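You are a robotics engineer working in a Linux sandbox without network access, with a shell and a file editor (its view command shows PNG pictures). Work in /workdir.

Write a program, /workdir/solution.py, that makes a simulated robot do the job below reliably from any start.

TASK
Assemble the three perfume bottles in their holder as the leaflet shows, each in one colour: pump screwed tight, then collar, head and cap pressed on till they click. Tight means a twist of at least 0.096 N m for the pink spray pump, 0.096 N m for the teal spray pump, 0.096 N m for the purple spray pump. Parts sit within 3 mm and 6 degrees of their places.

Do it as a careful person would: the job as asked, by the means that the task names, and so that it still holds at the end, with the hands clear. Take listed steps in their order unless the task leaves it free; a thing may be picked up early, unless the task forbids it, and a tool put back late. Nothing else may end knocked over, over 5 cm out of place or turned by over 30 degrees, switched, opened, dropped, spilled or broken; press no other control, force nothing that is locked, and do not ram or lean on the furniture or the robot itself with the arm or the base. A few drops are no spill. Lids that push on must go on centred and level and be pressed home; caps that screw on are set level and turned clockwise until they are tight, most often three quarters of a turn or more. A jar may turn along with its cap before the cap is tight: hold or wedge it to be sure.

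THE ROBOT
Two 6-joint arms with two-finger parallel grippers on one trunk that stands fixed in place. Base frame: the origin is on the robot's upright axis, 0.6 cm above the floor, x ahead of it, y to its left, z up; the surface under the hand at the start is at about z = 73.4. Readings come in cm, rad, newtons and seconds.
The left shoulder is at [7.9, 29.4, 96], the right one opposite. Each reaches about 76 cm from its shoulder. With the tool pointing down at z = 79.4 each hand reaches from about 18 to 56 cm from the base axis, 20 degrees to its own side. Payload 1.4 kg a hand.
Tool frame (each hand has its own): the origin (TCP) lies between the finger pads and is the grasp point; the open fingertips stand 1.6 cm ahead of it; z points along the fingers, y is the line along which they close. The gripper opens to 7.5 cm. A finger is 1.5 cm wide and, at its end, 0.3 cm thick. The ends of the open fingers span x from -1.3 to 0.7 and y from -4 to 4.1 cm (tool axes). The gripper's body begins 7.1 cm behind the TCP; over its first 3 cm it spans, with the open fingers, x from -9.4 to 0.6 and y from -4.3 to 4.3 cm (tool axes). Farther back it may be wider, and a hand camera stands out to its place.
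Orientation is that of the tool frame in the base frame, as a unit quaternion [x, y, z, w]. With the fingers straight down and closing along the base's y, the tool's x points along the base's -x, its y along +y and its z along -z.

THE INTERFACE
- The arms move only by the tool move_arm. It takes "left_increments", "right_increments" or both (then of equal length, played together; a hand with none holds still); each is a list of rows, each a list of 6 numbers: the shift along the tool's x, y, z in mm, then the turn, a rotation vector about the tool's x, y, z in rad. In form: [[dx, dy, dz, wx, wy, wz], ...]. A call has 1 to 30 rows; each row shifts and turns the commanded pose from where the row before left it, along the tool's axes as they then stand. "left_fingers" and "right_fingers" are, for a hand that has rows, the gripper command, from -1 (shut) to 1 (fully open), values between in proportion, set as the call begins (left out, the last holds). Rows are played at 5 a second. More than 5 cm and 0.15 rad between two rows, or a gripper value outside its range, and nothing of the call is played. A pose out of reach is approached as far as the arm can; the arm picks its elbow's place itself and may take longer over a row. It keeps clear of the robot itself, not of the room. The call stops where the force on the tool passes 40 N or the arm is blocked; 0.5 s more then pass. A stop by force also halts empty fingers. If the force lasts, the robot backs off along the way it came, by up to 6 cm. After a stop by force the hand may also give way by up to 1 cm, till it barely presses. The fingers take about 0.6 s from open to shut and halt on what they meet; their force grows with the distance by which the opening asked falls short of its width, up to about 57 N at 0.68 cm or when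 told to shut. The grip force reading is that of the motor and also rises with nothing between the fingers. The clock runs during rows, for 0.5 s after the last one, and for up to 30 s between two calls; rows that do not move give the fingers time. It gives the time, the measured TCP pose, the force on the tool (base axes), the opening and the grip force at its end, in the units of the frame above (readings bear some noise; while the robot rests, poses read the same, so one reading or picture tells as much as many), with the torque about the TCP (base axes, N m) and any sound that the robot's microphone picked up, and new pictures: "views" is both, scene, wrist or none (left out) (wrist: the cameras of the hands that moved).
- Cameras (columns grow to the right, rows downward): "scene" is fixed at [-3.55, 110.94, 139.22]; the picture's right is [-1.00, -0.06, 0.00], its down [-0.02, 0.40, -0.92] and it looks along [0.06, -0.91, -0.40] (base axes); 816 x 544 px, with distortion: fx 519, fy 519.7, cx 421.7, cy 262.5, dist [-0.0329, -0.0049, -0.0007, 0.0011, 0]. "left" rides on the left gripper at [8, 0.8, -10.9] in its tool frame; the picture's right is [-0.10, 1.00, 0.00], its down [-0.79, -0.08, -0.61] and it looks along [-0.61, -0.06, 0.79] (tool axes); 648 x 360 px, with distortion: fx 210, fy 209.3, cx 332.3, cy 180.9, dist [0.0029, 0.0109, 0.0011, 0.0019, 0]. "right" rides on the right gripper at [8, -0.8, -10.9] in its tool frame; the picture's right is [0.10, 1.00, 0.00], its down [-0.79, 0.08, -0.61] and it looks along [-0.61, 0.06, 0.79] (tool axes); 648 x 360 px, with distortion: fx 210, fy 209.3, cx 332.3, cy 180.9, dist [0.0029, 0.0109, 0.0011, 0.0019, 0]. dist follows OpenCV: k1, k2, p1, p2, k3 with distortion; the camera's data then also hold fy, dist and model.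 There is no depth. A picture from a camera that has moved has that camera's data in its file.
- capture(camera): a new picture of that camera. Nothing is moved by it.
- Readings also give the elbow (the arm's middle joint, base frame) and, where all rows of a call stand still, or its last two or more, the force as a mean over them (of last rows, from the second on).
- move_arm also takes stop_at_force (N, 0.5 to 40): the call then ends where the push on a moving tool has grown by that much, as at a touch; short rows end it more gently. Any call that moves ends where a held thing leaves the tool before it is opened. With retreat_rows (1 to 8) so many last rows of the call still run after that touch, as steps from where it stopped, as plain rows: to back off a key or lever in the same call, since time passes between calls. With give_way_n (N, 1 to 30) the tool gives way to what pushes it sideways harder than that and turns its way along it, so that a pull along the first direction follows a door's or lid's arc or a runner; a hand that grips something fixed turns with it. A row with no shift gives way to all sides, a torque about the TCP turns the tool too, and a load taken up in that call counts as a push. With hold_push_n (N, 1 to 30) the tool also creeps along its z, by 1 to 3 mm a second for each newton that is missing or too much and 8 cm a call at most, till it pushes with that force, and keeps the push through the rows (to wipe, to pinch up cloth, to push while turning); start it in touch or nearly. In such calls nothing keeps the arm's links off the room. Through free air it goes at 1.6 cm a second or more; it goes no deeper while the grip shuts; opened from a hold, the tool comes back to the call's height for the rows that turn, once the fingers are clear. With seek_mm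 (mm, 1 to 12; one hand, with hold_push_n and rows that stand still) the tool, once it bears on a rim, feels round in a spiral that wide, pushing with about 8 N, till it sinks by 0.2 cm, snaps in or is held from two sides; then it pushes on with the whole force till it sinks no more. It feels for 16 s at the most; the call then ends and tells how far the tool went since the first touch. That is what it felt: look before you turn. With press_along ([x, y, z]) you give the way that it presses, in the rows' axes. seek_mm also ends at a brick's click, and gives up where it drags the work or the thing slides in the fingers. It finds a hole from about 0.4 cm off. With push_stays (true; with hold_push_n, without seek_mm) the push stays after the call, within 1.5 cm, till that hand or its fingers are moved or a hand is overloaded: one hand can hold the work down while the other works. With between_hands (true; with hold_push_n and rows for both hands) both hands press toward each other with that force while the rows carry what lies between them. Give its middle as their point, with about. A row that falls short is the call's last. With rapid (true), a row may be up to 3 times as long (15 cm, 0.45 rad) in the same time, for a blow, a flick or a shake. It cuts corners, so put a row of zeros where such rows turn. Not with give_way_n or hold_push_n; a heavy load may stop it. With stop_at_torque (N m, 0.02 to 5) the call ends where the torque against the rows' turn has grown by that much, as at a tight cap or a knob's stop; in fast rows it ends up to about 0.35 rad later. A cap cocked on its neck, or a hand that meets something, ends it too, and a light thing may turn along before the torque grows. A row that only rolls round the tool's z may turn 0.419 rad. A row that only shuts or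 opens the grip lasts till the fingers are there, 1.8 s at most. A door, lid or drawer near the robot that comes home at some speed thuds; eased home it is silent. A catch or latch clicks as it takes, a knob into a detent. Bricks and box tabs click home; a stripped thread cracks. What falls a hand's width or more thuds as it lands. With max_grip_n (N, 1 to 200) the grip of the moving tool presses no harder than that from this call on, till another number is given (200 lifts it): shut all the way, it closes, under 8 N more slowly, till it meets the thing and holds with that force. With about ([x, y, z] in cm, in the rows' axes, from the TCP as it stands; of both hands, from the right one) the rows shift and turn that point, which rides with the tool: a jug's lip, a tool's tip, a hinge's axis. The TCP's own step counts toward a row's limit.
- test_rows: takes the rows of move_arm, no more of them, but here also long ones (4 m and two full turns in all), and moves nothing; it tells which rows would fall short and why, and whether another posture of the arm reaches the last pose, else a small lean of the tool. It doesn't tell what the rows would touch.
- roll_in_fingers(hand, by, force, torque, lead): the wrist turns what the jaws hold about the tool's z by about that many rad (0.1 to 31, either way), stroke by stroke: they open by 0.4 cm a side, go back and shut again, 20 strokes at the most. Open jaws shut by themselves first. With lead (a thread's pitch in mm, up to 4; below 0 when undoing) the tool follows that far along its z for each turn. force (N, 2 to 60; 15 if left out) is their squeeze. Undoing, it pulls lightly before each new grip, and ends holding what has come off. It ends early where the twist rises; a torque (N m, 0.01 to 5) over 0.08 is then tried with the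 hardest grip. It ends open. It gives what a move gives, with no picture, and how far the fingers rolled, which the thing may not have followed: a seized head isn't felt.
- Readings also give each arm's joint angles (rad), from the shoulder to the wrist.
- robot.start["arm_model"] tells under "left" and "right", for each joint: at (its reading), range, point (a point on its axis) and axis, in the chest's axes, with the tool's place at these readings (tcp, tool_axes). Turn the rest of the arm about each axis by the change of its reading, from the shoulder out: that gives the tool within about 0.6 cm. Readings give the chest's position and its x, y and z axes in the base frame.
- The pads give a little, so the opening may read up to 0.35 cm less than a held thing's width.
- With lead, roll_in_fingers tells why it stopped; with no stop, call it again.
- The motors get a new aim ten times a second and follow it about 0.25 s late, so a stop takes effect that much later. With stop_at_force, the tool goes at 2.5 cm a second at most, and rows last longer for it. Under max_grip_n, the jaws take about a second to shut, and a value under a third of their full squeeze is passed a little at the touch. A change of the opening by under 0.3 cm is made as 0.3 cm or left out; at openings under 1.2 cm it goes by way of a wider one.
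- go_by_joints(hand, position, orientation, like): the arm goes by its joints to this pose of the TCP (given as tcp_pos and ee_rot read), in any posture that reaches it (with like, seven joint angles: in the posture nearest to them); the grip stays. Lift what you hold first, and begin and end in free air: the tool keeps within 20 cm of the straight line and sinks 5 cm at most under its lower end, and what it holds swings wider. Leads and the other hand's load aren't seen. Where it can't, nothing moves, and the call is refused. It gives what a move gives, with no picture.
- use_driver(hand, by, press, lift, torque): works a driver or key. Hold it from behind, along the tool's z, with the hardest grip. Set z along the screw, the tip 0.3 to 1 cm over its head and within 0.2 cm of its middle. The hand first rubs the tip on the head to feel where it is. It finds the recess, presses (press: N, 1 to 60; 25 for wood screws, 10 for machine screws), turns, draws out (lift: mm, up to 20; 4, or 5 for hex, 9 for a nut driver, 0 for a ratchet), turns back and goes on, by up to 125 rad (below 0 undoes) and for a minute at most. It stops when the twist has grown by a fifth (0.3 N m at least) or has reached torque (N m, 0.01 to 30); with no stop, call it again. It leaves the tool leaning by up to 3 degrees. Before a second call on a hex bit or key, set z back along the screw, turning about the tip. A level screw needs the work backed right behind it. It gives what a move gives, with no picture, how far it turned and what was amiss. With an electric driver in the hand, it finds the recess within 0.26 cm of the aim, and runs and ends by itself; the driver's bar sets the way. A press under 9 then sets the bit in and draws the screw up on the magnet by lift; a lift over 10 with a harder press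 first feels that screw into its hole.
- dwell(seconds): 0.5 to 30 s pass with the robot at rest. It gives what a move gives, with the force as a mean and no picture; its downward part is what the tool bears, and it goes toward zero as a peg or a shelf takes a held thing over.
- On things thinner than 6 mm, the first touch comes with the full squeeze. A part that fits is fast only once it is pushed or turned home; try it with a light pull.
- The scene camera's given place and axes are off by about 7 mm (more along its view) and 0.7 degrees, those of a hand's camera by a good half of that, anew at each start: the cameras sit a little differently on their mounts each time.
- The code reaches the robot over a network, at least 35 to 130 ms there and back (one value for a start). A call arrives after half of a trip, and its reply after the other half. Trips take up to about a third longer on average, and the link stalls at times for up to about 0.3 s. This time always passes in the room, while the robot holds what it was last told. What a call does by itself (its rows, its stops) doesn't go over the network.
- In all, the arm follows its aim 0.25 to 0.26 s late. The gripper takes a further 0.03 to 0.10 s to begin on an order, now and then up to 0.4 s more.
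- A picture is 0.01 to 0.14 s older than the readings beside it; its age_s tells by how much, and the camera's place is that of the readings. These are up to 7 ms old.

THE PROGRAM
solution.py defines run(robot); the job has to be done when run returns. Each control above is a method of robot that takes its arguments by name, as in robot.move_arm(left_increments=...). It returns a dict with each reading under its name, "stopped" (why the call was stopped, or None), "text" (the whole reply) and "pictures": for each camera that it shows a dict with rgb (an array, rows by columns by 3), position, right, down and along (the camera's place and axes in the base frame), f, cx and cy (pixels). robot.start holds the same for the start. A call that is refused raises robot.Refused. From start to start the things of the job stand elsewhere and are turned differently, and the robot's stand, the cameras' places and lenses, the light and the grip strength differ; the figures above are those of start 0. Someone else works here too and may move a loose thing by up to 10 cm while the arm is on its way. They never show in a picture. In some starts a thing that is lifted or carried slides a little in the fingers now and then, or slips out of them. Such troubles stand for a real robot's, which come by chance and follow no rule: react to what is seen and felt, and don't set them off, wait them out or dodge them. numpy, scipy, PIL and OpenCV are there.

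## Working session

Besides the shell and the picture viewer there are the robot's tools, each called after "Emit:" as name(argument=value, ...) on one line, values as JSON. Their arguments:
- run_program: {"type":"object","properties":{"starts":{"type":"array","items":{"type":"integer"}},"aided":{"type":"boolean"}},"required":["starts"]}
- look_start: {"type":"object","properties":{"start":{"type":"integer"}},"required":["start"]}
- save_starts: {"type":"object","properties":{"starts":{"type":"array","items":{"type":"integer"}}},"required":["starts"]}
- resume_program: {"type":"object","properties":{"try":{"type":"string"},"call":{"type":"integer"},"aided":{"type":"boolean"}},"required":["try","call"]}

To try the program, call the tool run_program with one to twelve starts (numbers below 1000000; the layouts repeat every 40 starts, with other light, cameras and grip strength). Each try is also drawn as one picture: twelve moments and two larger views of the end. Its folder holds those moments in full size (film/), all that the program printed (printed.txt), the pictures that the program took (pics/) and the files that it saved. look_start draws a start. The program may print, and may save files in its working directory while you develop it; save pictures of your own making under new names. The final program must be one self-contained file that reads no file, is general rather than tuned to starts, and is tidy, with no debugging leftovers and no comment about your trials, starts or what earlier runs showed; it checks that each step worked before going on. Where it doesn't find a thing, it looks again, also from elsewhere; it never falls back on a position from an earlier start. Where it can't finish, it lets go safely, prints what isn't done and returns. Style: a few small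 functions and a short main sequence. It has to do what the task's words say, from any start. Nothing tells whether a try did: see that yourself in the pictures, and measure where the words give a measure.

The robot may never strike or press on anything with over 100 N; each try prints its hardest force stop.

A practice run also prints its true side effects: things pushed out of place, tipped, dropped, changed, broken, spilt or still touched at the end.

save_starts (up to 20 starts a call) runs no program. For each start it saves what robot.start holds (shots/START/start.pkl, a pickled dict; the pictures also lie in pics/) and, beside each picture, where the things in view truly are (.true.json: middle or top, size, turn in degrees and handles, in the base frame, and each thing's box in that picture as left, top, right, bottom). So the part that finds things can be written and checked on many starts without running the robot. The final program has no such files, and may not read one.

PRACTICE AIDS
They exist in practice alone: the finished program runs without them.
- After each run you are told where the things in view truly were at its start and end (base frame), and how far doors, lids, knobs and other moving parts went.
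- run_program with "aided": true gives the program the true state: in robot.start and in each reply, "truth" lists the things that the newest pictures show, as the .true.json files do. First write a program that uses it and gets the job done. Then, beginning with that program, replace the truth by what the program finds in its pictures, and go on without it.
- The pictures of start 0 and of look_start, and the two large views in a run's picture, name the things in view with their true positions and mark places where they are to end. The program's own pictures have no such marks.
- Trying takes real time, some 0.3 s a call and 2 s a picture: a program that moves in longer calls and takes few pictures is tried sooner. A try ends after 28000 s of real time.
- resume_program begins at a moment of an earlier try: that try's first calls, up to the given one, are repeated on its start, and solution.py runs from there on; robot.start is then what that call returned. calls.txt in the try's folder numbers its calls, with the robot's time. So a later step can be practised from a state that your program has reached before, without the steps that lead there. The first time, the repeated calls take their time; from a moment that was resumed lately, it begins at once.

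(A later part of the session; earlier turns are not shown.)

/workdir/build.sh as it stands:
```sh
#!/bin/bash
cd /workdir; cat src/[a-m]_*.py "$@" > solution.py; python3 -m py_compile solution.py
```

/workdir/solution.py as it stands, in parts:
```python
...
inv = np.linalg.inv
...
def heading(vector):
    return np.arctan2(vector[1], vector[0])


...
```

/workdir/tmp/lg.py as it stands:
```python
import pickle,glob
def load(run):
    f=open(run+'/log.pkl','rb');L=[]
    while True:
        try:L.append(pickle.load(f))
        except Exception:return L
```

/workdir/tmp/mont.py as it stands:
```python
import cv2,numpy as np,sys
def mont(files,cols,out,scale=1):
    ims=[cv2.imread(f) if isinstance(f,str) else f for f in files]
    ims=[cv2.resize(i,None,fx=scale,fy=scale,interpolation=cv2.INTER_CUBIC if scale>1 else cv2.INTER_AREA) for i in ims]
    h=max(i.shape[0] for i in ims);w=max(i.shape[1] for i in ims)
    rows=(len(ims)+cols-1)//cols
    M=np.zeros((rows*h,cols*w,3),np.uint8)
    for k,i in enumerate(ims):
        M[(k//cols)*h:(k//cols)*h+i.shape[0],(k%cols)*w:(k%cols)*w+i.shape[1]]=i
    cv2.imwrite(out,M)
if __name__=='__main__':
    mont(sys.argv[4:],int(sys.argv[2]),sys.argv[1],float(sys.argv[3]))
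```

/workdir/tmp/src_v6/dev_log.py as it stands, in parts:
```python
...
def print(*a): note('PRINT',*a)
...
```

```bash
cd /workdir && export OMP_NUM_THREADS=1 && cat tmp/show.py | head -40; cat tmp/zoom.py; cat tmp/tr.py; ./build.sh; python tmp/tr.py 033_start2 pink pump 340 370; python tmp/tr.py 033_start37 purple bottle 171 192;  python tmp/tr.py 033_start4 purple pump 531 555
```

```text
import sys;sys.path[:0]=['/workdir/tmp']
from lg import *;from mont import *;import os
run=glob.glob('/workdir/runs/'+sys.argv[1]+'*')[0] if not os.path.isdir('/workdir/runs/'+sys.argv[1]) else '/workdir/runs/'+sys.argv[1]
mode=sys.argv[2];want=[int(x) for x in sys.argv[3:]]
O={}
try:
    f=open(run+'/over.pkl','rb')
    while 1:n,D=pickle.load(f);O[n]=D
except Exception:pass
f=open(run+'/log.pkl','rb');n=-1;ims=[]
while want:
    try:name,k,o=pickle.load(f);n+=1
    except Exception:break
    if n>=want[0] and o.get('pictures'):
        want.pop(0);p=list(o['pictures'].values())[-1]
        sc={'f':1,'z':3,'n':3,'m':2}[mode];im=cv2.resize(p['rgb'][...,::-1],None,fx=sc,fy=sc,interpolation=cv2.INTER_CUBIC)
        for P,V in O.get(n,[]) if mode!='n' else []:
            for q,v in zip(P,V):
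                if abs(q).max()<2000: cv2.circle(im,tuple(np.round(((q+.5)*sc-.5)).astype(int).tolist()),1 if sc>1 else 0,(0,255,0) if v else (0,0,255),-1)
        if mode in'zn':im=im[80*3:260*3,225*3:441*3].copy()
        if mode=='m':im=im[30*2:280*2,170*2:494*2].copy()
        cv2.putText(im,str(n),(5,20),0,.7,(0,255,255),2);ims.append(im)
mont(ims,min(3,len(ims)),'/workdir/tmp/a.png',.8 if mode!='f' else 1)
import sys,pickle,cv2,numpy as np
from mont import *
ims=[]
for a in sys.argv[2:]:
    run,w=a.split(':');w=int(w);run='/workdir/runs/'+run;O={}
    f=open(run+'/over.pkl','rb')
    try:
        while 1:n,D=pickle.load(f);O[n]=D
    except EOFError:pass
    f=open(run+'/log.pkl','rb');n=-1
    while 1:
        _,k,o=pickle.load(f);n+=1
        if n>=w and o.get('pictures'):break
    sc=int(sys.argv[1]);p=list(o['pictures'].values())[-1];im=cv2.resize(p['rgb'][...,::-1],None,fx=sc,fy=sc,interpolation=cv2.INTER_CUBIC)
    for P,V in O.get(n,[]):
        for q,v in zip(P.astype(float),V):
            if abs(q).max()<2000: cv2.circle(im,tuple(np.round(((q+.5)*sc-.5)).astype(int).tolist()),1,(0,255,0) if v else (0,0,255),-1)
    cx,cy=335*sc,162*sc;im=im[cy-260:cy+260,cx-250:cx+250].copy();cv2.putText(im,a[9:],(5,20),0,.7,(0,255,255),2);ims.append(im)
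mont(ims,min(3,len(ims)),'/workdir/tmp/a.png',1)
import sys,pickle,numpy as np
sys.path[:0]=['/workdir'];from solution import *
NAMES={'bottle':'perfume bottle','pump':'spray pump','collar':'bottle collar','head':'spray head','cap':'bottle cap'}
run,c,kind,a,b=sys.argv[1:6];a,b=int(a),int(b)
f=open(f'/workdir/runs/{run}/log.pkl','rb');n=-1;T={};p0=None;C={}
while n<b:
    name,k,o=pickle.load(f);n+=1;T.update({t['name']:t for t in o.get('truth') or []})
    rd=lambda s:pose(o[s+'_tcp_pos'],Rotation.from_quat(o[s+'_ee_rot']).as_matrix())
    if n==0:C={s:rd(s) for s in('left','right')};continue
    s='left' if 'left_increments' in k else 'right'
    for r in k.get(s+'_increments',[]):C[s]=C[s]@nudge(pose(),np.array(r)/[10,10,10,1,1,1])
    if o['stopped']:C[s]=rd(s)
    if n<a:continue
    p=rd(s)[:3,3];p0=p if p0 is None else p0
    x,bo=T[c+' '+NAMES[kind]],T[c+' perfume bottle']
    f3=lambda v:' '.join(f'{10*u:.1f}' for u in v)
    print(n,'P' if o['pictures'] else '','read',f3(p-p0),'| lag',*np.round((C[s][:3,3]-p)*10).astype(int),'| T',*np.round((np.array(x['centre'])-bo['centre'])*10).astype(int),'t',x['tilt'],bo['tilt'],'| F',*np.round(o[s+'_ft_force']).astype(int),o.get('heard') or '')
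340 P read 0.0 0.0 0.0 | lag 2 1 3 | T -105 -109 -27 t 89 0 | F 1 0 -1 
341  read 15.9 -427.9 122.0 | lag -1 -1 1 | T -105 -109 -27 t 89 0 | F 2 -1 2 
342  read 5.2 -4.4 6.6 | lag -2 1 -3 | T -105 -109 -27 t 89 0 | F 4 -2 0 
343 P read 4.9 -3.9 6.2 | lag -1 0 -3 | T -105 -109 -27 t 89 0 | F 2 1 1 
344  read 2.9 -4.1 -41.9 | lag -2 1 -2 | T -105 -109 -27 t 89 0 | F -1 0 3 
345 P read 3.6 -3.2 -42.2 | lag -3 0 -2 | T -105 -109 -27 t 89 0 | F -1 0 0 
346  read 2.4 -2.8 -49.3 | lag -2 0 -1 | T -105 -109 -27 t 89 0 | F 3 0 -1 
347  read 2.8 -3.0 -49.5 | lag -2 0 -3 | T -105 -109 -27 t 89 0 | F 1 0 1 
348  read 1.5 -2.2 -52.7 | lag -1 -1 -1 | T -105 -109 -27 t 89 0 | F 1 2 3 
349  read 2.0 -3.8 -52.0 | lag 0 -1 -1 | T -105 -109 -27 t 89 0 | F 1 1 1 
350  read 2.5 -5.7 -77.3 | lag -1 1 -3 | T -105 -109 -27 t 89 0 | F 0 0 2 
351 P read 2.5 -5.7 -77.2 | lag -1 1 -3 | T -105 -109 -27 t 89 0 | F 0 -1 1 
352  read 0.8 -4.4 -84.2 | lag 0 1 -3 | T -105 -109 -27 t 89 0 | F 2 0 2 
353  read 1.6 -2.7 -86.5 | lag 0 0 -2 | T -105 -109 -27 t 89 0 | F 0 0 1 
354  read 2.0 -2.4 -87.0 | lag 1 0 -1 | T -105 -109 -27 t 89 0 | F -1 1 1 
355  read 3.0 -4.8 -85.2 | lag 1 2 -2 | T -105 -109 -27 t 89 0 | F 1 0 0 
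356  read 4.3 -4.2 -85.5 | lag -1 2 -2 | T -105 -109 -27 t 89 0 | F 0 -1 3 
357  read 3.8 -3.7 -85.7 | lag -1 2 -3 | T -105 -109 -27 t 89 0 | F 0 0 0 
358  read 3.3 -3.0 -86.0 | lag -1 2 -3 | T -105 -109 -27 t 89 0 | F 0 -1 1 
359 P read 3.3 -3.0 -86.0 | lag -1 2 -3 | T -105 -109 -27 t 89 0 | F 0 0 1 
360  read 2.4 -2.5 -86.4 | lag 0 1 -2 | T -105 -109 -27 t 89 0 | F 0 -1 0 
361 P read 2.4 -2.5 -86.4 | lag 0 1 -2 | T -105 -109 -27 t 89 0 | F 0 0 0 
362  read 3.4 -0.8 -3.4 | lag 0 -1 3 | T -105 -107 56 t 89 0 | F 1 -1 -2 
363 P read 3.2 -0.8 -3.5 | lag 0 -1 4 | T -105 -107 56 t 89 0 | F 0 0 -1 
364  read 109.3 91.4 68.2 | lag 1 0 -1 | T 0 2 113 t 7 0 | F -3 0 -2 
365 P read 109.5 91.5 68.4 | lag 1 0 -1 | T 0 2 114 t 7 0 | F -3 0 0 
366  read 112.2 91.0 35.6 | lag 0 1 -2 | T 3 2 81 t 7 0 | F 4 0 1 
367 P read 112.6 91.8 35.4 | lag 0 0 -2 | T 3 2 81 t 7 0 | F -1 0 0 
368  read 112.2 91.8 47.8 | lag 0 0 3 | T 2 2 93 t 6 0 | F 3 0 -1 
369 P read 112.2 91.8 47.6 | lag 0 0 3 | T 2 2 93 t 6 0 | F 1 1 -1 
370  read 233.8 173.6 4.9 | lag 0 -1 -3 | T 124 64 69 t 96 0 | F -3 -2 0 
171 P read 0.0 0.0 0.0 | lag 0 -1 6 | T 0 0 0 t 0 0 | F 0 0 -1 
172  read -148.9 439.9 89.0 | lag -2 2 1 | T 0 0 0 t 0 0 | F 5 2 2 
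173  read -161.3 65.8 0.9 | lag 0 4 2 | T 0 0 0 t 0 0 | F -3 -4 -1 
174 P read -161.4 65.7 1.0 | lag 0 4 2 | T 0 0 0 t 0 0 | F -1 -2 0 
175  read -161.9 71.6 -40.4 | lag -2 1 -1 | T 0 0 0 t 0 0 | F 3 4 1 
176 P read -162.8 71.5 -40.8 | lag -1 1 -1 | T 0 0 0 t 0 0 | F 0 0 1 
177  read -165.6 71.6 -48.9 | lag -1 0 -1 | T 0 0 0 t 0 0 | F 0 0 1 
178  read -165.9 70.6 -51.3 | lag 0 0 -1 | T 0 0 0 t 0 0 | F -1 -2 0 
179  read -165.5 73.4 -79.6 | lag 0 -2 -2 | T 0 0 0 t 0 0 | F 0 0 2 
180 P read -165.4 73.4 -79.4 | lag 0 -2 -3 | T 0 0 0 t 0 0 | F 0 0 1 
181  read -165.2 70.3 -85.9 | lag 0 -1 -2 | T 0 0 0 t 0 0 | F -3 -4 1 
182  read -165.6 69.7 -87.6 | lag 1 -1 -1 | T 0 0 0 t 0 0 | F 0 0 1 
183  read -165.7 69.7 -87.5 | lag 2 0 -1 | T 0 0 0 t 0 0 | F -2 -1 0 
184  read -164.1 69.9 -88.6 | lag 1 0 0 | T 0 0 0 t 0 0 | F -2 -3 1 
185 P read -164.2 70.0 -88.4 | lag 1 0 0 | T 0 0 0 t 0 0 | F -1 -1 0 
186  read -163.8 70.5 -88.4 | lag 1 -1 0 | T 0 0 0 t 0 0 | F 0 1 0 
187 P read -163.8 70.5 -88.4 | lag 1 -1 0 | T 0 0 0 t 0 0 | F 0 1 1 
188  read -163.6 68.5 -5.0 | lag 0 0 0 | T 0 0 0 t 90 90 | F -3 -3 -1 
189  read -163.2 68.2 -4.8 | lag 0 0 0 | T 0 0 0 t 90 90 | F 0 1 0 
190  read -163.4 66.9 21.4 | lag 0 1 4 | T 0 0 0 t 90 90 | F 0 0 0 
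191  read -152.3 -393.2 90.6 | lag 0 0 2 | T 0 0 0 t 90 90 | F 5 -2 3 
192  read -157.9 52.8 -4.2 | lag 2 1 -2 | T 0 0 0 t 90 90 | F 0 -1 0 
531 P read 0.0 0.0 0.0 | lag 1 0 6 | T -13 -181 -26 t 90 0 | F 0 0 -1 
532  read 33.4 -227.5 -50.2 | lag 1 -2 0 | T -13 -181 -26 t 90 0 | F -11 -2 -1 
533 P read 33.6 -227.0 -49.7 | lag 1 -3 -1 | T -13 -181 -26 t 90 0 | F -2 -1 1 
534  read 36.5 -231.5 -92.7 | lag 1 -3 -4 | T -13 -181 -26 t 90 0 | F 8 2 1 
535 P read 36.0 -231.5 -93.5 | lag 1 -3 -3 | T -13 -181 -26 t 90 0 | F 1 2 0 
536  read 36.1 -229.6 -100.7 | lag 1 -5 -4 | T -13 -181 -26 t 90 0 | F -10 -3 1 
537  read 36.3 -231.8 -102.5 | lag 1 -2 -6 | T -13 -181 -26 t 90 0 | F 0 0 1 
538  read 35.6 -232.8 -106.4 | lag 1 -1 -4 | T -13 -181 -26 t 90 0 | F 2 2 0 
539  read 35.6 -232.5 -106.9 | lag 2 0 -2 | T -13 -181 -26 t 90 0 | F -6 -1 -1 
540  read 35.4 -232.1 -106.7 | lag 2 0 -2 | T -13 -181 -26 t 90 0 | F -1 -1 0 
541  read 35.6 -231.3 -107.0 | lag 2 0 0 | T -13 -181 -26 t 90 0 | F 2 1 1 
542  read 35.4 -230.9 -107.1 | lag 3 1 1 | T -13 -181 -26 t 90 0 | F 0 0 1 
543  read 35.6 -230.3 -106.8 | lag 3 1 2 | T -13 -181 -26 t 90 0 | F -2 -1 0 
544  read 35.1 -230.6 -111.8 | lag 3 3 -19 | T -13 -181 -26 t 90 0 | F -3 -1 8 
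545 P read 35.2 -230.8 -111.5 | lag 3 3 -20 | T -13 -181 -26 t 90 0 | F -5 -1 6 
546  read 36.1 -232.8 -118.4 | lag 2 7 -34 | T -13 -181 -26 t 90 0 | F 0 0 8 
547  read 34.8 -240.3 -137.1 | lag 2 17 -32 | T -17 -194 -27 t 88 0 | F -9 -4 11 
548  read 32.5 -244.8 -138.2 | lag 1 4 -3 | T -17 -194 -27 t 89 0 | F -9 -3 1 
549  read 32.3 -243.4 -137.7 | lag 1 2 -3 | T -17 -194 -27 t 89 0 | F -1 -1 0 
550  read 32.3 -243.4 -57.1 | lag 1 2 7 | T -17 -194 -27 t 89 0 | F 1 -1 -3 
551  read 35.1 -229.2 -53.2 | lag 0 -1 2 | T -17 -194 -27 t 89 0 | F 1 0 -1 
552 P read 35.1 -229.6 -53.5 | lag 0 0 2 | T -17 -194 -27 t 89 0 | F 3 0 0 
553  read 33.2 -240.1 -89.5 | lag -2 -2 -4 | T -17 -194 -27 t 89 0 | F -6 -1 0 
554 P read 33.2 -240.4 -89.4 | lag -2 -2 -4 | T -17 -194 -27 t 89 0 | F 0 0 1 
555  read 30.1 -243.0 -101.1 | lag 0 -2 -4 | T -17 -194 -27 t 89 0 | F 2 0 1 
```

```bash
cd /workdir/tmp && python show.py 033_start2 m 351 359 361 363 365 367 && cp a.png b.png && python show.py 033_start37 m 171 174 176 180 185 187 && cp a.png c.png && python show.py 033_start4 f 533 535 545 552
```

```text
(no output)
```

View /workdir/tmp/b.png

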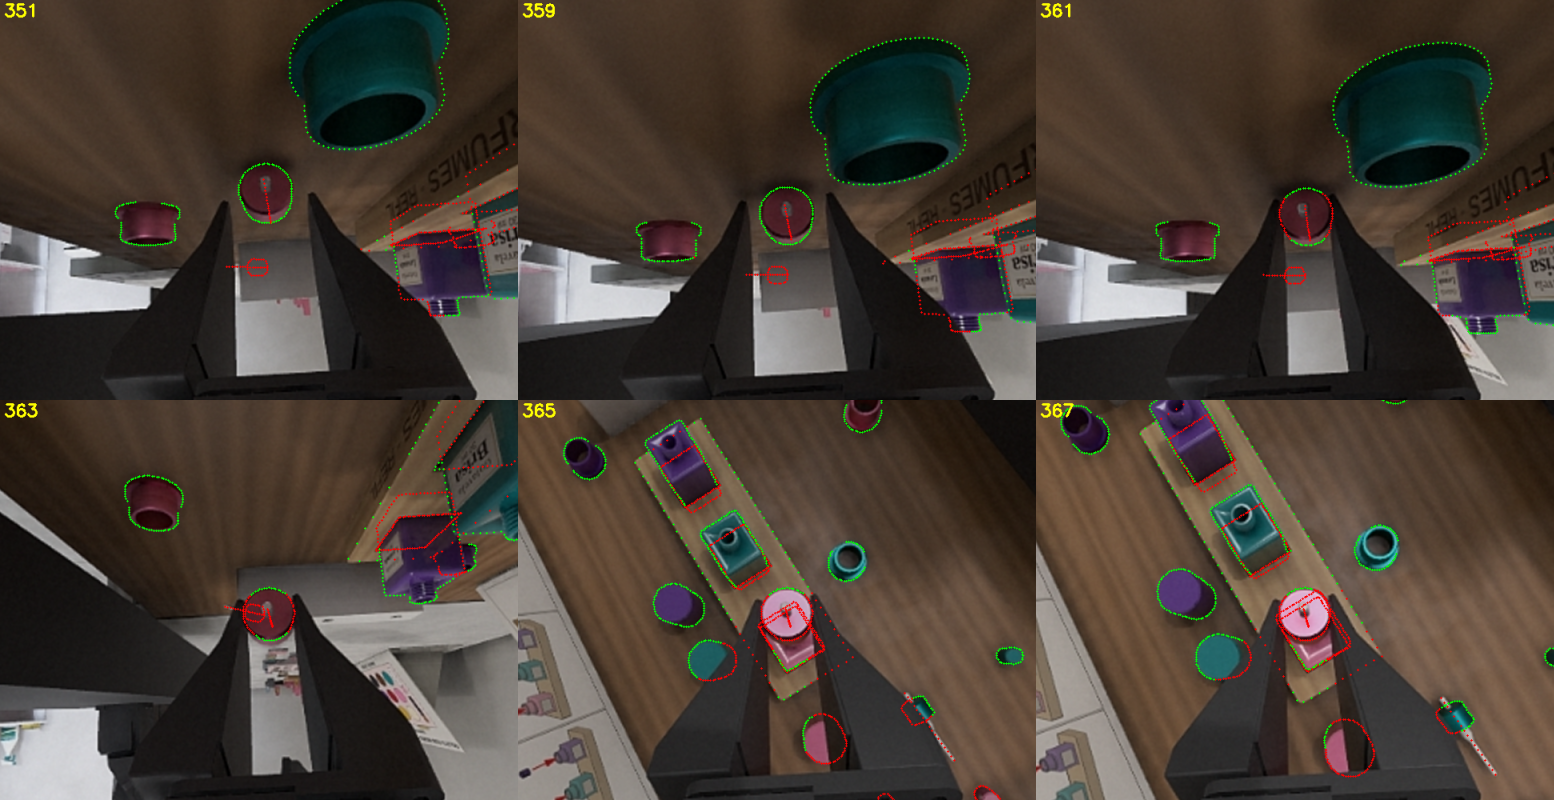

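View /workdir/tmp/c.png

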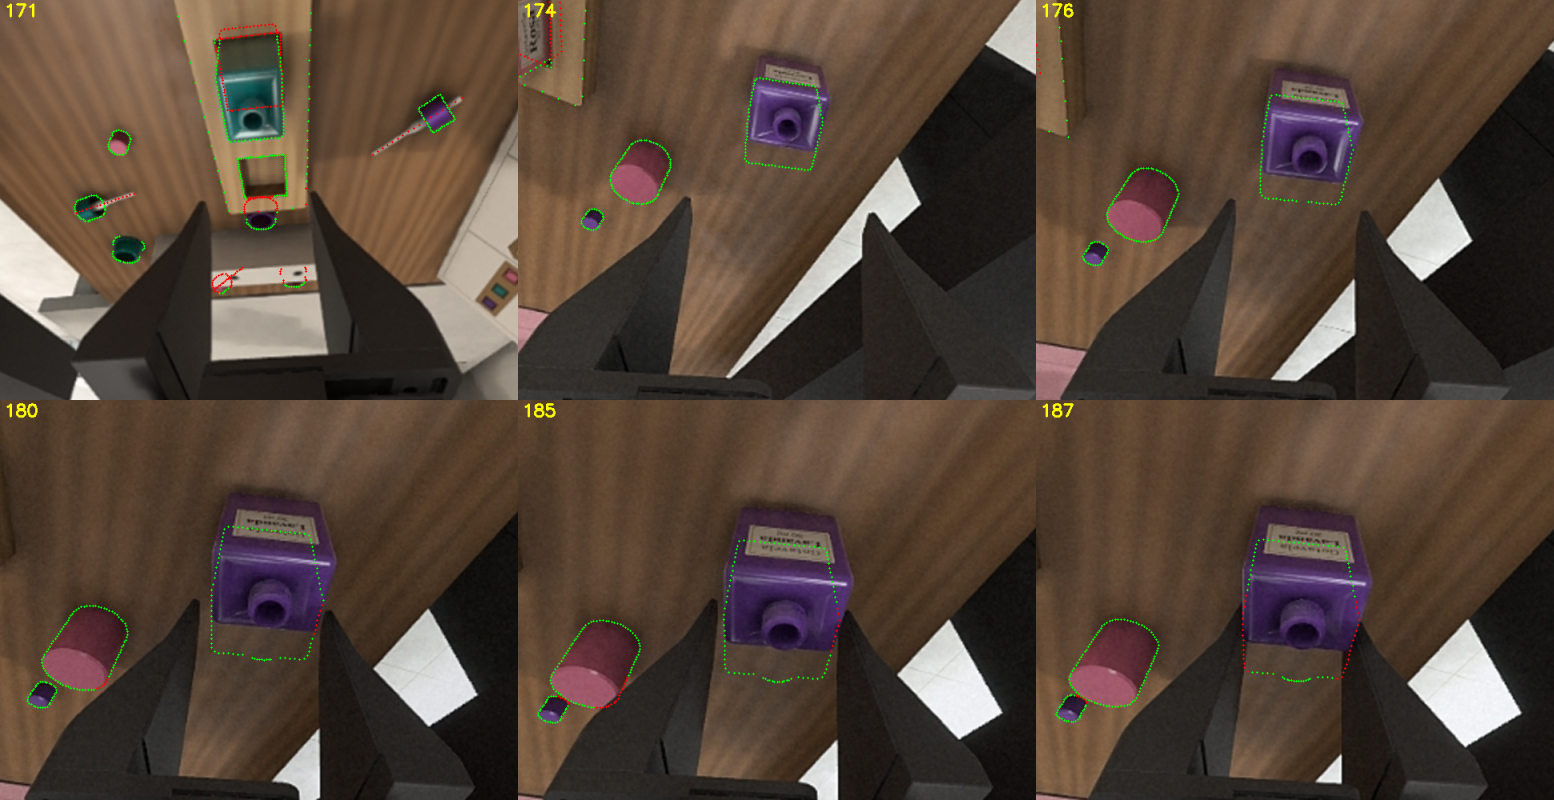

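View /workdir/tmp/a.png

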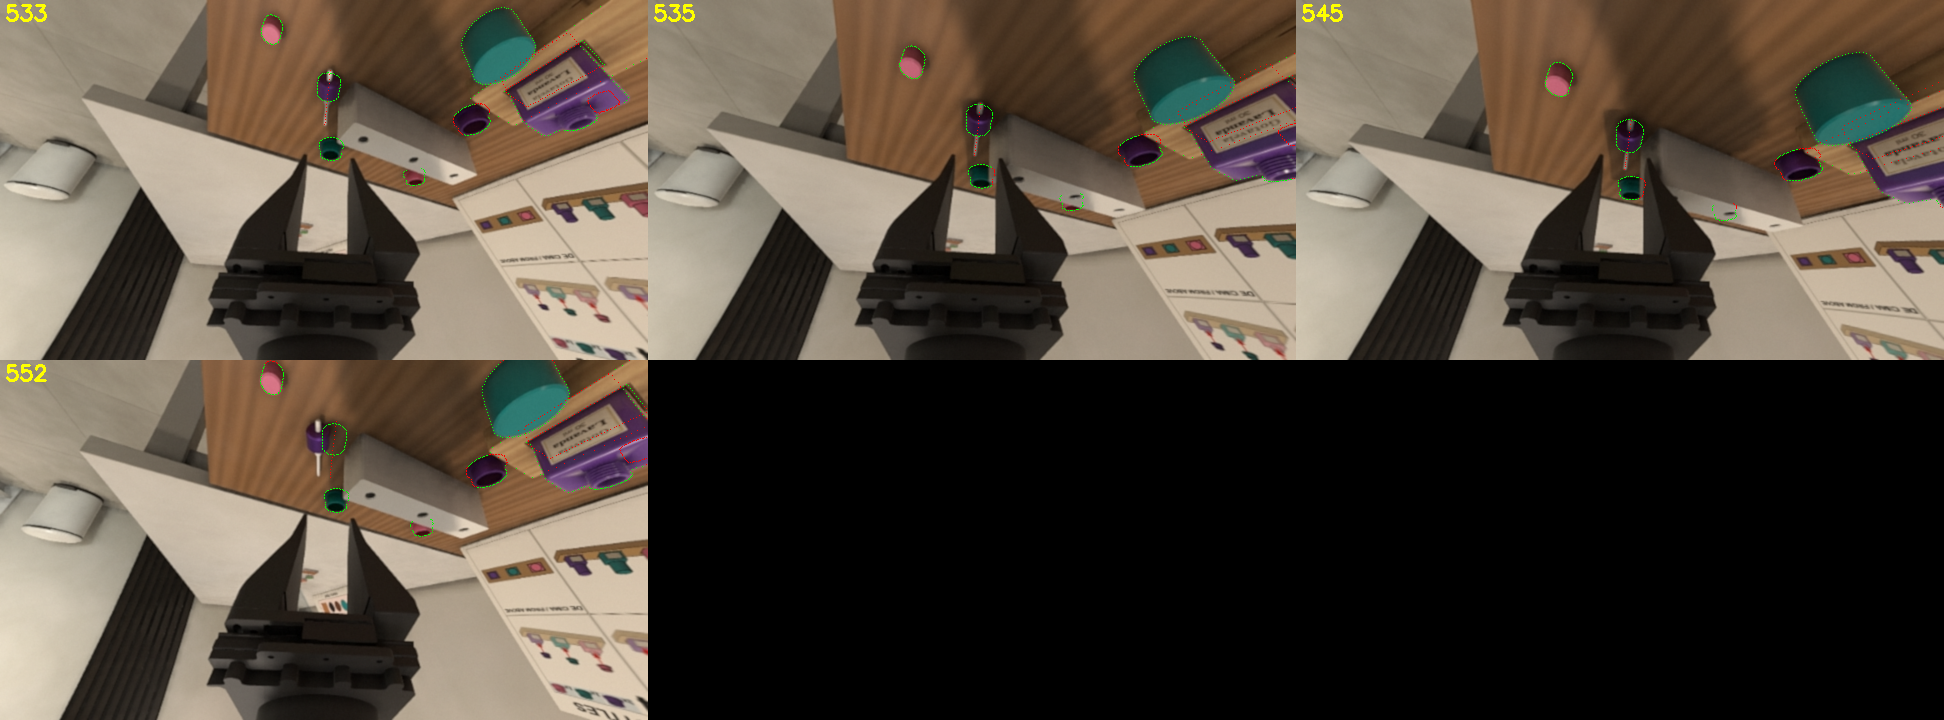

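```bash
cd /workdir && cat src/c_vision.py; ls tmp | head -100
```

```text
# ---------------------------------------------------------------- pictures

GREY_PATCH = np.s_[305:345, 230:400]  # the gripper's body, which gives the white balance


def sample(image, pixels):
    pixels = pixels.astype(np.float32)
    flat = pixels[None] if pixels.ndim == 2 else pixels
    values = cv2.remap(image, flat[..., 0], flat[..., 1], cv2.INTER_LINEAR, borderMode=cv2.BORDER_REPLICATE)
    return (values[0] if pixels.ndim == 2 else values).astype(np.float32) / 255


def colour_masks(rgb):
    logs = np.log(cv2.GaussianBlur(rgb.astype(np.float32), (0, 0), 0.7) + 6)
    logs -= logs[GREY_PATCH].mean((0, 1))
    red, light, blue = logs[..., 0] - logs[..., 1], logs[..., 1], logs[..., 2] - logs[..., 1]
    neutral = np.hypot(red, blue) < 0.16
    masks = {"pink": (red > 0.36) & (blue > -0.04) & (blue < 0.75 * red),
             "purple": (blue > 0.2) & (red > 0.1) & (blue > 0.9 * red),
             "teal": (red < -0.17) & (blue > 0.6 * red - 0.1),
             "wooden": (blue < -0.15) & (red > 0.03) & (red < 0.1 - 1.1 * blue),
             "white": neutral & (light > 0.55),
             "black": neutral & (light < 0.4)}
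    wood = masks["wooden"]
    masks["pale"] = wood
    if wood.sum() > 1000:  # the holder's wood is yellower and lighter than the table's
        yellow = blue * np.median(red[wood]) / np.median(blue[wood]) - red
        masks["pale"] = wood * np.clip((yellow + 0.12 * (light - np.median(light[wood]))) / 0.16, 0, 1)
    masks = {name: (mask * 255).astype(np.uint8) for name, mask in masks.items()}
    masks["purple"] = cv2.dilate(masks["purple"], np.ones((3, 3))) * (blue > -0.05)  # its edge drowns in the wood's colour
    return masks


class Picture:
    """A hand camera's picture with the state in which the arm took it."""

    def __init__(self, data, arm):
        self.arm, self.posture, self.opening = arm, arm.posture, arm.opening
        self.rgb = np.ascontiguousarray(data["rgb"], np.uint8)
        self.size = np.array(self.rgb.shape[1::-1])
        self.focal = np.array([data["f"], data.get("fy", data["f"])])
        self.centre = np.array([data["cx"], data["cy"]])
        self.distortion = np.array(data.get("dist", np.zeros(5)))
        self.masks = colour_masks(self.rgb)
        self.free = self.beside_gripper()

    @property
    def camera(self):
        return self.arm.true_hand(self.posture) @ self.arm.mount

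    def project(self, points):
        """Pixels of points that are given in the camera's frame."""
        x, y = np.moveaxis(points[..., :2] / np.maximum(points[..., 2:], 0.1), -1, 0)
        k1, k2, p1, p2 = self.distortion[:4]
        square = np.minimum(x * x + y * y, 4)
        radial = 1 + k1 * square + k2 * square ** 2 + 2 * np.clip(p1 * y + p2 * x, -0.01, 0.01)
        return np.stack([x * radial + p2 * square, y * radial + p1 * square], -1) * self.focal + self.centre

    def ray(self, pixel):
        ray = np.r_[(pixel - self.centre) / self.focal, 1]
        return ray + np.r_[(pixel - self.project(ray)) / self.focal, 0]

    def point_at(self, pixel, height):
        camera = self.camera
        ray = camera[:3, :3] @ self.ray(pixel)
        return camera[:3, 3] + ray * (height - camera[2, 3]) / min(ray[2], -0.01)

    def beside_gripper(self):
        """Mask of what neither the picture's border nor the hand itself hides."""
        hidden = np.full(self.rgb.shape[:2], 255, np.uint8)
        hidden[1:-1, 1:-1] = 0
        solids = [finger[k:k + 2].reshape(-1, 3) for finger in finger_corners(self.opening) for k in range(5)]
        solids.append(np.array(list(itertools.product((0.7, -4), (-5.5, 5.5), (-6.0, -13)))))
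        for solid in solids:
            pixels = self.project(local(self.arm.mount, solid))
            cv2.fillConvexPoly(hidden, cv2.convexHull(np.round(pixels).astype(np.int32)), 255)
        return 255 - cv2.dilate(hidden, np.ones((7, 7)))


def fingertip_pixels(pictures):
    """The open fingertips, which stay sharp in the mean of pictures from different places."""
    mean = np.mean([picture.rgb[..., 0] for picture in pictures], axis=0, dtype=np.float32)
    tips = []
    for side in (-1, 1):
        guess = pictures[0].project(local(pictures[0].arm.mount, OPEN_TIP * [1, side, 1]))
        left, top = np.round(guess).astype(int) - 35
        window = cv2.resize(mean[top:top + 70, left:left + 70], None, fx=4, fy=4, interpolation=cv2.INTER_CUBIC)
        dark = np.percentile(window[-40:], 8)
        mask = window < dark + 0.4 * (np.percentile(window, 60) - dark)
        labels = cv2.connectedComponents(mask.astype(np.uint8))[1]
        rows, columns = np.nonzero(labels == np.bincount(labels[-1], labels[-1] > 0).argmax())
        corner = np.array([columns[rows < rows.min() + 8].mean(), rows.min()])
        tips.append((corner + 0.5) / 4 - 0.5 + [left, top])
    return tips


# ---------------------------------------------------------------- outlines

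class Outline:
    """Points on the outline that a thing should show in a picture."""

    def __init__(self, thing, picture, camera):
        self.thing, self.picture, self.camera = thing, picture, camera
        self.view = inv(camera) @ thing.frame
        self.range = norm(thing.middle - camera[:3, 3])
        solids = HOLDER_RIMS if thing.kind == "holder" else [prism.corners for prism in thing.prisms]
        solids = [apply(self.view, solid) for solid in solids]
        self.hulls, self.points, self.normals = [], np.zeros((0, 3)), np.zeros((0, 2))
        pixels = picture.project(np.vstack(solids))
        self.low, self.high = pixels.min(0) - 3, pixels.max(0) + 3
        if thing.kind in (*KINDS, "holder") and (self.high > 0).all() and (self.low < picture.size).all():
            self.trace(solids)
        self.whole = max(len(self.points), 1)

    def trace(self, solids):
        owners = []
        for index, solid in enumerate(solids):
            if self.thing.kind == "holder":
                solid = np.vstack([np.linspace(a, b, 12) for a, b in zip(solid, np.roll(solid, 1, 0))])
                solid = solid[solid[:, 2] > 0.4 * norm(solid[:, :2], axis=1)]
            if len(solid) < 14 or solid[:, 2].min() < 1:
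                continue
            flat = (solid[:, :2] / solid[:, 2:]).astype(np.float32)
            start = solid[cv2.convexHull(flat, returnPoints=False).ravel()]
            corners = self.picture.project(start)
            sides = np.roll(corners, -1, 0) - corners
            normals = unit(sides[:, ::-1] * [1, -1])
            ends = np.cumsum(norm(sides, axis=1))
            steps = np.arange(0.01, ends[-1] - 0.01, max(1.5, ends[-1] / 90))
            side = np.searchsorted(ends, steps)
            rest = ((ends[side] - steps) / norm(sides[side], axis=1))[:, None]
            is_pocket = self.thing.kind == "holder" and index > 0
            self.points = np.vstack([self.points, start[side] * rest + np.roll(start, -1, 0)[side] * (1 - rest)])
            self.normals = np.vstack([self.normals, normals[side] * (-1 if is_pocket else 1)])
            owners += [len(self.hulls)] * len(side)
            real = norm(sides, axis=1) > 1e-3
            self.hulls.append((normals[real], (normals * corners).sum(1)[real]))
        if self.thing.kind != "holder" and len(self.hulls) > 1:
            outside = self.outside(self.pixels)
            outside[owners, np.arange(len(owners))] = np.inf
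            self.keep(outside.min(0) > 1)

    @property
    def pixels(self):
        return self.picture.project(self.points)

    def outside(self, pixels):
        """How far pixels lie outside each of the thing's convex pieces."""
        return np.array([(pixels @ normals.T - offsets).max(1) for normals, offsets in self.hulls])

    def keep(self, chosen):
        self.points, self.normals = self.points[chosen], self.normals[chosen]

    def in_sight(self, points, others):
        """Which of the points no other thing hides or blends with."""
        if not len(points):
            return np.zeros(0, bool)
        pixels, eye = self.picture.project(points), self.camera[:3, 3]
        clear = sample(self.picture.free, pixels) > 0.9
        for other in others:
            if other.thing is self.thing or (other.low > pixels.max(0)).any() or (other.high < pixels.min(0)).any():
                continue
            if other.thing.kind not in KINDS:
                clear &= ~blocks_sight(other.thing, apply(self.camera, points), eye)
            elif other.hulls and (other.range < self.range or other.thing.colour == self.thing.colour
                                  or self.thing.kind not in KINDS):
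                clear &= other.outside(pixels).min(0) > 2
        return clear

    def contrast(self, reach):
        """The best share of the outline that has the thing's colour inside only, and the points' shifts."""
        mask, pixels = self.picture.masks[self.thing.colour], self.pixels
        steps = np.linspace(-reach, reach, 2 * int(min(reach, 12)) + 1)
        turns = np.linspace(-reach, reach, 7) / 2 if self.thing.kind == "holder" else [0]
        moves = np.stack(np.meshgrid(steps, steps, turns), -1).reshape(-1, 1, 3)
        spokes = (pixels - pixels.mean(0))[:, ::-1] * [1, -1]
        spokes /= norm(spokes, axis=1).max() + 1e-9
        some = slice(0, None, len(pixels) // 50 + 1)
        places, across = pixels[some] + moves[..., :2] + moves[..., 2:] * spokes[some], self.normals[some] * max(1.2, reach / 10)
        scores = (sample(mask, places - across) - sample(mask, places + across)).mean(1)
        best = np.argmax(scores - 0.1 * norm(moves[:, 0], axis=1) / (reach + 1))
        return scores[best], moves[best, :, :2] + moves[best, :, 2:] * spokes

    def edge_offsets(self, offsets, reach):
        """How far out the picture's edge lies from each point, and where there is one."""
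        pixels, rgb = self.pixels, self.picture.rgb

        def across(image, offsets, steps):
            return sample(image, pixels[:, None] + (offsets[:, None] + steps)[..., None] * self.normals[:, None])

        steps = np.arange(-reach, reach + 0.1, 0.5)
        if self.thing.kind == "holder":
            inner, outer = (np.log(across(rgb, offsets + d, steps)[..., 1] + 0.03) for d in (-0.7, 0.7))
            strength = (inner - outer) * across(self.picture.masks["wooden"], offsets - 2, steps) / 0.07
        else:
            mask = self.picture.masks[self.thing.colour]
            strength = sum(across(mask, offsets - d, steps) - across(mask, offsets + d, steps)
                           for d in (0.5, 1.5, 2.5)) / 2.2
        offsets = offsets + steps[(strength * (1 - 0.03 * np.abs(steps))).argmax(1)]
        for _ in range(2):
            profile = across(rgb, offsets, np.arange(-2, 2.1, 0.5)) ** 1.8
            inner, outer = profile[:, :2].mean(1), profile[:, -2:].mean(1)
            weights, shade = inner - outer, unit(inner + outer)
            if self.thing.kind in KINDS:
                weights = weights - 0.8 * shade * (weights * shade).sum(1, keepdims=True)
            share = np.einsum("nkc,nc->nk", profile - outer[:, None], weights)
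            share /= ((inner - outer) * weights).sum(1, keepdims=True) + 1e-9
            offsets = offsets + 0.5 * np.clip(share[:, 1:-1], -0.2, 1.2).sum(1) - 1.75
        return offsets, strength.max(1) > 1

    def rod_offsets(self, others, shift, reach):
        """Points on the middle line of a pump's white rods, their normals and offsets."""
        spots = np.array([[height, rod.radius] for rod in self.thing.rods
                          for height in np.arange(rod.bottom + 0.25, rod.top - 0.15, 0.15)])
        points = apply(self.view, np.outer(spots[:, 0], Z))
        pixels = self.picture.project(points)
        widths = np.maximum(spots[:, 1] * self.picture.focal[0] / np.maximum(points[:, 2], 1), 1)
        normals = unit((self.picture.project(points + 0.01 * self.view[:3, 2]) - pixels)[:, ::-1] * [1, -1])
        steps = (normals @ shift)[:, None] + np.arange(-reach, reach + 0.1, 0.125)

        def blue(offsets):
            places = pixels[:, None] + (steps + offsets[:, None])[..., None] * normals[:, None]
            return sample(self.picture.rgb, places).min(-1)

        rises = [blue(side * (widths - 0.8)) - blue(side * (widths + 0.8)) for side in (-1, 1)]
        best = np.arange(len(points)), cv2.blur(rises[0] + rises[1], (7, 1)).argmax(1)
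        found = np.minimum(*rises)[best] > 0.02 + 0.1 * blue(0 * widths)[best]
        found &= self.in_sight(points, others) & (self.outside(pixels).min(0) > 2)
        return points[found], normals[found], steps[best][found]

    def slopes(self, points, normals):
        """Change of the points' offsets with a twist of the thing, in world axes."""
        depth = points[:, 2:]
        push = np.c_[normals, -(normals * points[:, :2] / depth).sum(1)] * self.picture.focal[0] / depth
        axes = self.camera[:3, :3]
        return np.c_[push @ axes.T, np.cross(points - self.view[:3, 3], push) @ axes.T]


def blocks_sight(fixture, points, eye):
    """Which points lie behind a box-shaped fixture; the holder's pockets are open."""
    prism, points, eye = fixture.prisms[0], local(fixture.frame, points), local(fixture.frame, eye)
    rays = eye - points + 1e-9
    crossings = [(np.r_[side * (prism.half + 0.15), height] - points) / rays
                 for side, height in ((-1, prism.bottom - 1), (1, prism.top + 0.15))]
    enters, leaves = np.minimum(*crossings).max(1), np.maximum(*crossings).min(1)
    hidden = (enters < leaves) & (leaves > 0) & (enters < 1)
    if fixture.kind == "holder":
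        for pocket in np.outer((-1, 0, 1), [0, POCKET_STEP]):
            ends = points[:, :2], (points + leaves[:, None] * rays)[:, :2]
            hidden &= np.max([box_distance(end - pocket, POCKET_HALF) for end in ends], axis=0) > 0
    return hidden


class Match:
    """The edges found along an outline, as normal equations for the thing's twist."""

    def __init__(self, outline, others, search, reach):
        self.thing = outline.thing
        self.plain = len(outline.points) > 0.6 * outline.whole and outline.range < 40
        self.filled = sample(outline.picture.masks[self.thing.colour], outline.pixels - 2.5 * outline.normals).mean()
        shifts = outline.contrast(search)[1] if search > reach else 0 * outline.normals
        shift, expected = shifts[0], (outline.normals * shifts).sum(1)
        offsets, found = outline.edge_offsets(expected, reach)
        inner, outer = (sample(outline.picture.rgb, outline.pixels + d * outline.normals).max(1) for d in (-1.2, 1.2))
        self.share = np.mean(found & (np.abs(offsets) < 1) | (inner < 0.6 * outer))  # a face may mirror the black hand
        self.found = found.mean() > (0.2 if self.thing.kind not in KINDS else 0.4) and found.sum() >= 8
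        expected = expected[found]
        slopes, offsets = outline.slopes(outline.points[found], outline.normals[found]), offsets[found]
        slopes = np.c_[slopes, outline.normals[found], np.ones(len(offsets))]
        if self.thing.rods:
            points, normals, more = outline.rod_offsets(others, shift, max(reach, min(search, 8)))
            slopes = np.vstack([slopes, np.c_[outline.slopes(points, normals), normals, np.zeros(len(more))]])
            offsets, expected = np.r_[offsets, more], np.r_[expected, normals @ shift]
        weights = 1 / (1 + ((offsets - expected) / (0.3 * reach)) ** 2) ** 2 / (0.25 * reach) ** 2
        # The last three unknowns let a whole outline shift and swell a little, and are eliminated.
        matrix = slopes.T @ (slopes * weights[:, None]) + np.diag([0] * 6 + [100, 100, 25])
        vector = slopes.T @ (weights * offsets)
        carry = matrix[:6, 6:] @ inv(matrix[6:, 6:])
        self.matrix, self.vector = matrix[:6, :6] - carry @ matrix[6:, :6], vector[:6] - carry @ vector[6:]

B.npy
B2.pkl
a.png
a1.png
b.png
b29.pkl
b30.pkl
ba.py
ba2.py
ba3.py
base0.py
bias.py
bias2.py
bt2.py
btilt.py
c.png
catch.py
col.py
cov.py
dev_map.py
dev_res.py
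dims.py
dry.py
e1.py
e2.py
e3.py
e4.py
ed.py
far.py
far2.py
far3.py
fing.py
fing2.py
fitm.py
fitn.py
fito.py
fr.py
free.py
kf.py
kin.py
lg.py
lock.py
mkres.py
mkw.py
mont.py
names.py
p.png
plot.py
pnp0.py
poses26.pkl
poses29.pkl
pstat.py
q1.py
q10.py
q11.py
q2.py
q3.py
q4.py
q5.py
q6.py
q7.py
q8.py
q9.py
r1.txt
r2.txt
refits.py
relock.py
rp.py
rr.py
s.png
s1.pkl
s2.pkl
seek.py
share2.py
shares.py
show.py
slides.py
slim.py
slips.py
sol_025_plain.py
src_v1
src_v2
src_v3
src_v4
src_v5
src_v6
sum.sh
t1.py
t2.py
t3.py
t4.py
t5.py
t6.py
t7.py
tj.py
tk.pkl
tr.py
v1.py
v2.py
v3.py
```

```bash
cd /workdir && export OMP_NUM_THREADS=1 && cat tmp/lg.py | head -30; cat tmp/rr.py; cat tmp/mkw.py; python - <<'E'
import pickle
f=open('runs/033_start4/log.pkl','rb');names={}
for i in range(60):
    n,k,o=pickle.load(f)
    for t in o.get('truth') or []: names[t['name']]=t
print([n for n in names if 'gift' not in n])
E
```

```text
import pickle,glob
def load(run):
    f=open(run+'/log.pkl','rb');L=[]
    while True:
        try:L.append(pickle.load(f))
        except Exception:return L
# replay a run through its own program (without dev hooks)
import sys,pickle,types,os,numpy as np
NAMES={'bottle':'perfume bottle','pump':'spray pump','collar':'bottle collar','head':'spray head','cap':'bottle cap'}
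class Done(BaseException):pass
class Rob:
    class Refused(Exception):pass
    def __init__(s,run,upto=10**9):
        s.f=open(f'/workdir/runs/{run}/log.pkl','rb');s.start=pickle.load(s.f)[2];s.n=0;s.upto=upto;s.truth={t['name']:t for t in s.start.get('truth') or []}
    def move_arm(s,**k):
        if s.n>=s.upto:raise Done
        try:_,kk,o=pickle.load(s.f)
        except EOFError:raise Done
        s.n+=1;s.truth.update({t['name']:t for t in o.get('truth') or []})
        if set(k)!=set(kk):print('DIVERGED',s.n);raise Done
        return o
    def true(s,t):return s.truth.get(t.colour+' '+NAMES[t.kind])
def module(run):
    src=open(f'/workdir/runs/{run}/solution.py').read().split('\nimport pickle, time')[0]
    S=types.ModuleType('S');sys.modules['S']=S;exec(compile(src,'S','exec'),S.__dict__);return S
def go(S,R):
    try:S.run(R)
    except Done:pass
# cache surveyed worlds
from dry import *
def mk(run):
    w=world(run)
    for a in w.arms:a.robot=None;a.reply=None
    w.pictures=None
    pickle.dump(w,open('/workdir/tmp/w%s.pkl'%run.split('start')[1],'wb'))
if __name__=='__main__':
    multiprocessing.Pool(2,maxtasksperchild=1).map(mk,sum([glob.glob('/workdir/runs/'+a) for a in sys.argv[1:]],[]),1)
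['pink perfume bottle', 'teal perfume bottle', 'purple perfume bottle', 'pink spray pump', 'pink spray head', 'pink bottle cap', 'teal spray pump', 'teal bottle collar', 'teal spray head', 'teal bottle cap', 'purple spray pump', 'purple spray head', 'purple bottle cap', 'pink bottle collar', 'purple bottle collar', 'perfume bottles leaflet']
```

```bash
cd /workdir && export OMP_NUM_THREADS=1 && cat tmp/dry.py | head -30; python - <<'E'
import pickle,glob,numpy as np,sys
from solution import *
np.set_printoptions(precision=2,suppress=True)
R={}
for d in sorted(glob.glob('runs/02[5-9]_*')+glob.glob('runs/03*')):
    try:n,s=pickle.load(open(d+'/saves.pkl','rb'))
    except Exception: continue
    T={(t['colour'],t['kind']):t['place'] for t in s['things']}
    h=T['pale','holder'];b=inv(h)@T['white','block'];l=inv(h)@T['middle','leaflet']
    R[int(d.split('start')[1].split('_')[0])]=(d[5:8],b[:2,3],round(heading(b[:,0]),2),l[:2,3],round(heading(l[:,0]),2))
for k in sorted(R):print(k,*R[k])
E
```

```text
from rp import *
import solution as S,multiprocessing,traceback,os,pickle
def world(run):
    w,P,T=replay(run,46);w.overview=P=P[:20]
    find_fixtures(w,P);find_parts(w,P);review(w,P);review(w,P)
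    for (c,k),t in list(w.lost.items()):
        x=T.get(c+' '+NAMES[k])
        if x and k!='pump':w.add(t.at(pose([x['centre'][0]-.3,x['centre'][1],0])),STANDING*.01)
    return w
def one(run):
    out=[];s=run.split('start')[1];t0=time.time()
    w=world(run)
    def play(a,commands,opening=None,**k):
        a.command=a.reading=commands[-1];a.squeeze=0
        if opening is not None:a.opening=opening
        a.take(Posture(a.aim(),np.zeros(6)))
    Arm.play=play;Arm.look=lambda a:{}
    for a in w.arms:a.command=a.reading
    S.shut=lambda a,size,f:setattr(a,'opening',size)
    def lower(a,goal,rim,depth):a.settle(shifted(goal,max(depth,0)*Z),.01);return max(depth,0)-.05
    S.lower=lower;S.press_home=lambda w,a,f:True;S.print=lambda x:out.append('!'+x[20:])
    def search(w,c,k):raise Trouble('lost '+c+k)
    S.search=search;S.stroke=lambda a,p,path:setattr(p,"turned",20) or True
    lean=lambda h:round(float(np.degrees(np.arctan2(-h[2,0],-h[2,2]))))
    pm,ps,ca=S.plan_move,S.plan_strokes,S.carry
    def plan_move(w,t,aside=False):
        r=pm(w,t,aside)
        if not r[0] or r[0].score<4.5 or aside or (not r[1] and (t.kind!='pump' or awkwardness(t,r[0].grip))): out.append(f"{t.colour[:2]}-{t.kind[:4]}:"+(f"{r[0].score:.1f}{r[0].arm.side[0]}{lean(t.frame@r[0].grip)}{'t' if width(t,r[0].grip)<1 else 'o' if awkwardness(t,r[0].grip) else ''}>{lean(r[0].grip) if r[1] else 'T'}" if r[0] else 'NONE'))
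        return r
    def plan_strokes(w,p):r=ps(w,p);len(r[1])<12 and out.append(f"S{len(r[1])}/{lean(r[1][0])}");return r
0 030 [ -3.99 -18.87] 0.0 [24.55 -2.27] -0.05
1 030 [ -3.95 -18.8 ] 0.0 [27.61 -1.34] 0.08
2 033 [ -4.01 -18.73] -0.0 [24.07 -5.52] -0.08
3 030 [ -4.1  -19.17] -0.0 [27.56  6.01] -0.13
4 033 [ -3.27 -16.59] -0.3 [25.11 -8.17] 0.1
5 030 [ -4.06 -19.17] 0.03 [28.02  0.84] -0.15
6 030 [ -3.96 -18.94] 0.0 [28.13 -1.9 ] -0.12
7 030 [ -4.3 -19.1] 0.0 [28.23 -1.35] -0.05
8 030 [ -4.13 -18.99] -0.0 [26.05 -7.26] -0.03
9 030 [ -3.91 -19.07] 0.01 [22.63  1.15] 0.01
10 030 [ -4.01 -19.07] -0.0 [26.99 -2.32] -0.17
11 032 [ -4.04 -18.93] 0.0 [22.61  5.89] -0.02
13 032 [ -3.99 -19.2 ] -0.0 [28.12 -2.06] -0.0
15 032 [ -3.79 -19.12] -0.01 [28.47  0.  ] -0.1
18 032 [ -3.77 -18.9 ] -0.01 [26.02 -8.33] -0.16
20 025 [ -3.98 -19.18] 0.0 [28.03 -7.87] -0.12
21 033 [ -3.7  -18.82] 0.0 [27.33 -4.55] -0.09
22 029 [ -4.   -18.82] 0.0 [28.08  4.02] 0.0
23 030 [ -4.99 -19.15] 0.03 [26.26  0.59] -0.14
24 029 [ -3.96 -19.  ] 0.03 [26.63 -0.06] 0.12
25 029 [ -4.19 -18.91] -0.0 [26.87  8.23] 0.17
26 029 [ -4.11 -18.95] -0.0 [22.03 -2.46] 0.07
27 029 [ -4.17 -19.19] -0.0 [23.5   4.31] -0.08
28 029 [ -4.14 -18.91] 0.03 [27.03  6.85] -0.02
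29 033 [ -3.99 -19.1 ] 0.0 [25.58 -4.13] -0.02
30 025 [ -4.04 -19.02] 0.0 [27.01  5.95] 0.1
31 032 [ -4.08 -19.27] -0.0 [28.01  2.96] 0.15
32 032 [ -4.17 -19.13] -0.0 [24.03  6.59] -0.05
33 032 [ -4.27 -19.11] -0.0 [19.   -9.28] 0.1
34 032 [ -3.61 -19.24] 0.0 [25.76 -0.09] 0.0
35 032 [ -4.49 -19.25] -0.01 [27.86 -4.07] -0.09
36 033 [ -3.95 -18.93] 0.03 [27.16 -6.23] 0.1
37 033 [ -4.01 -18.96] 0.0 [27.02 -8.27] 0.08
38 033 [ -4.09 -19.02] -0.0 [23.16  5.35] 0.05
39 033 [ -3.91 -19.06] 0.03 [27.13  0.16] 0.15
```

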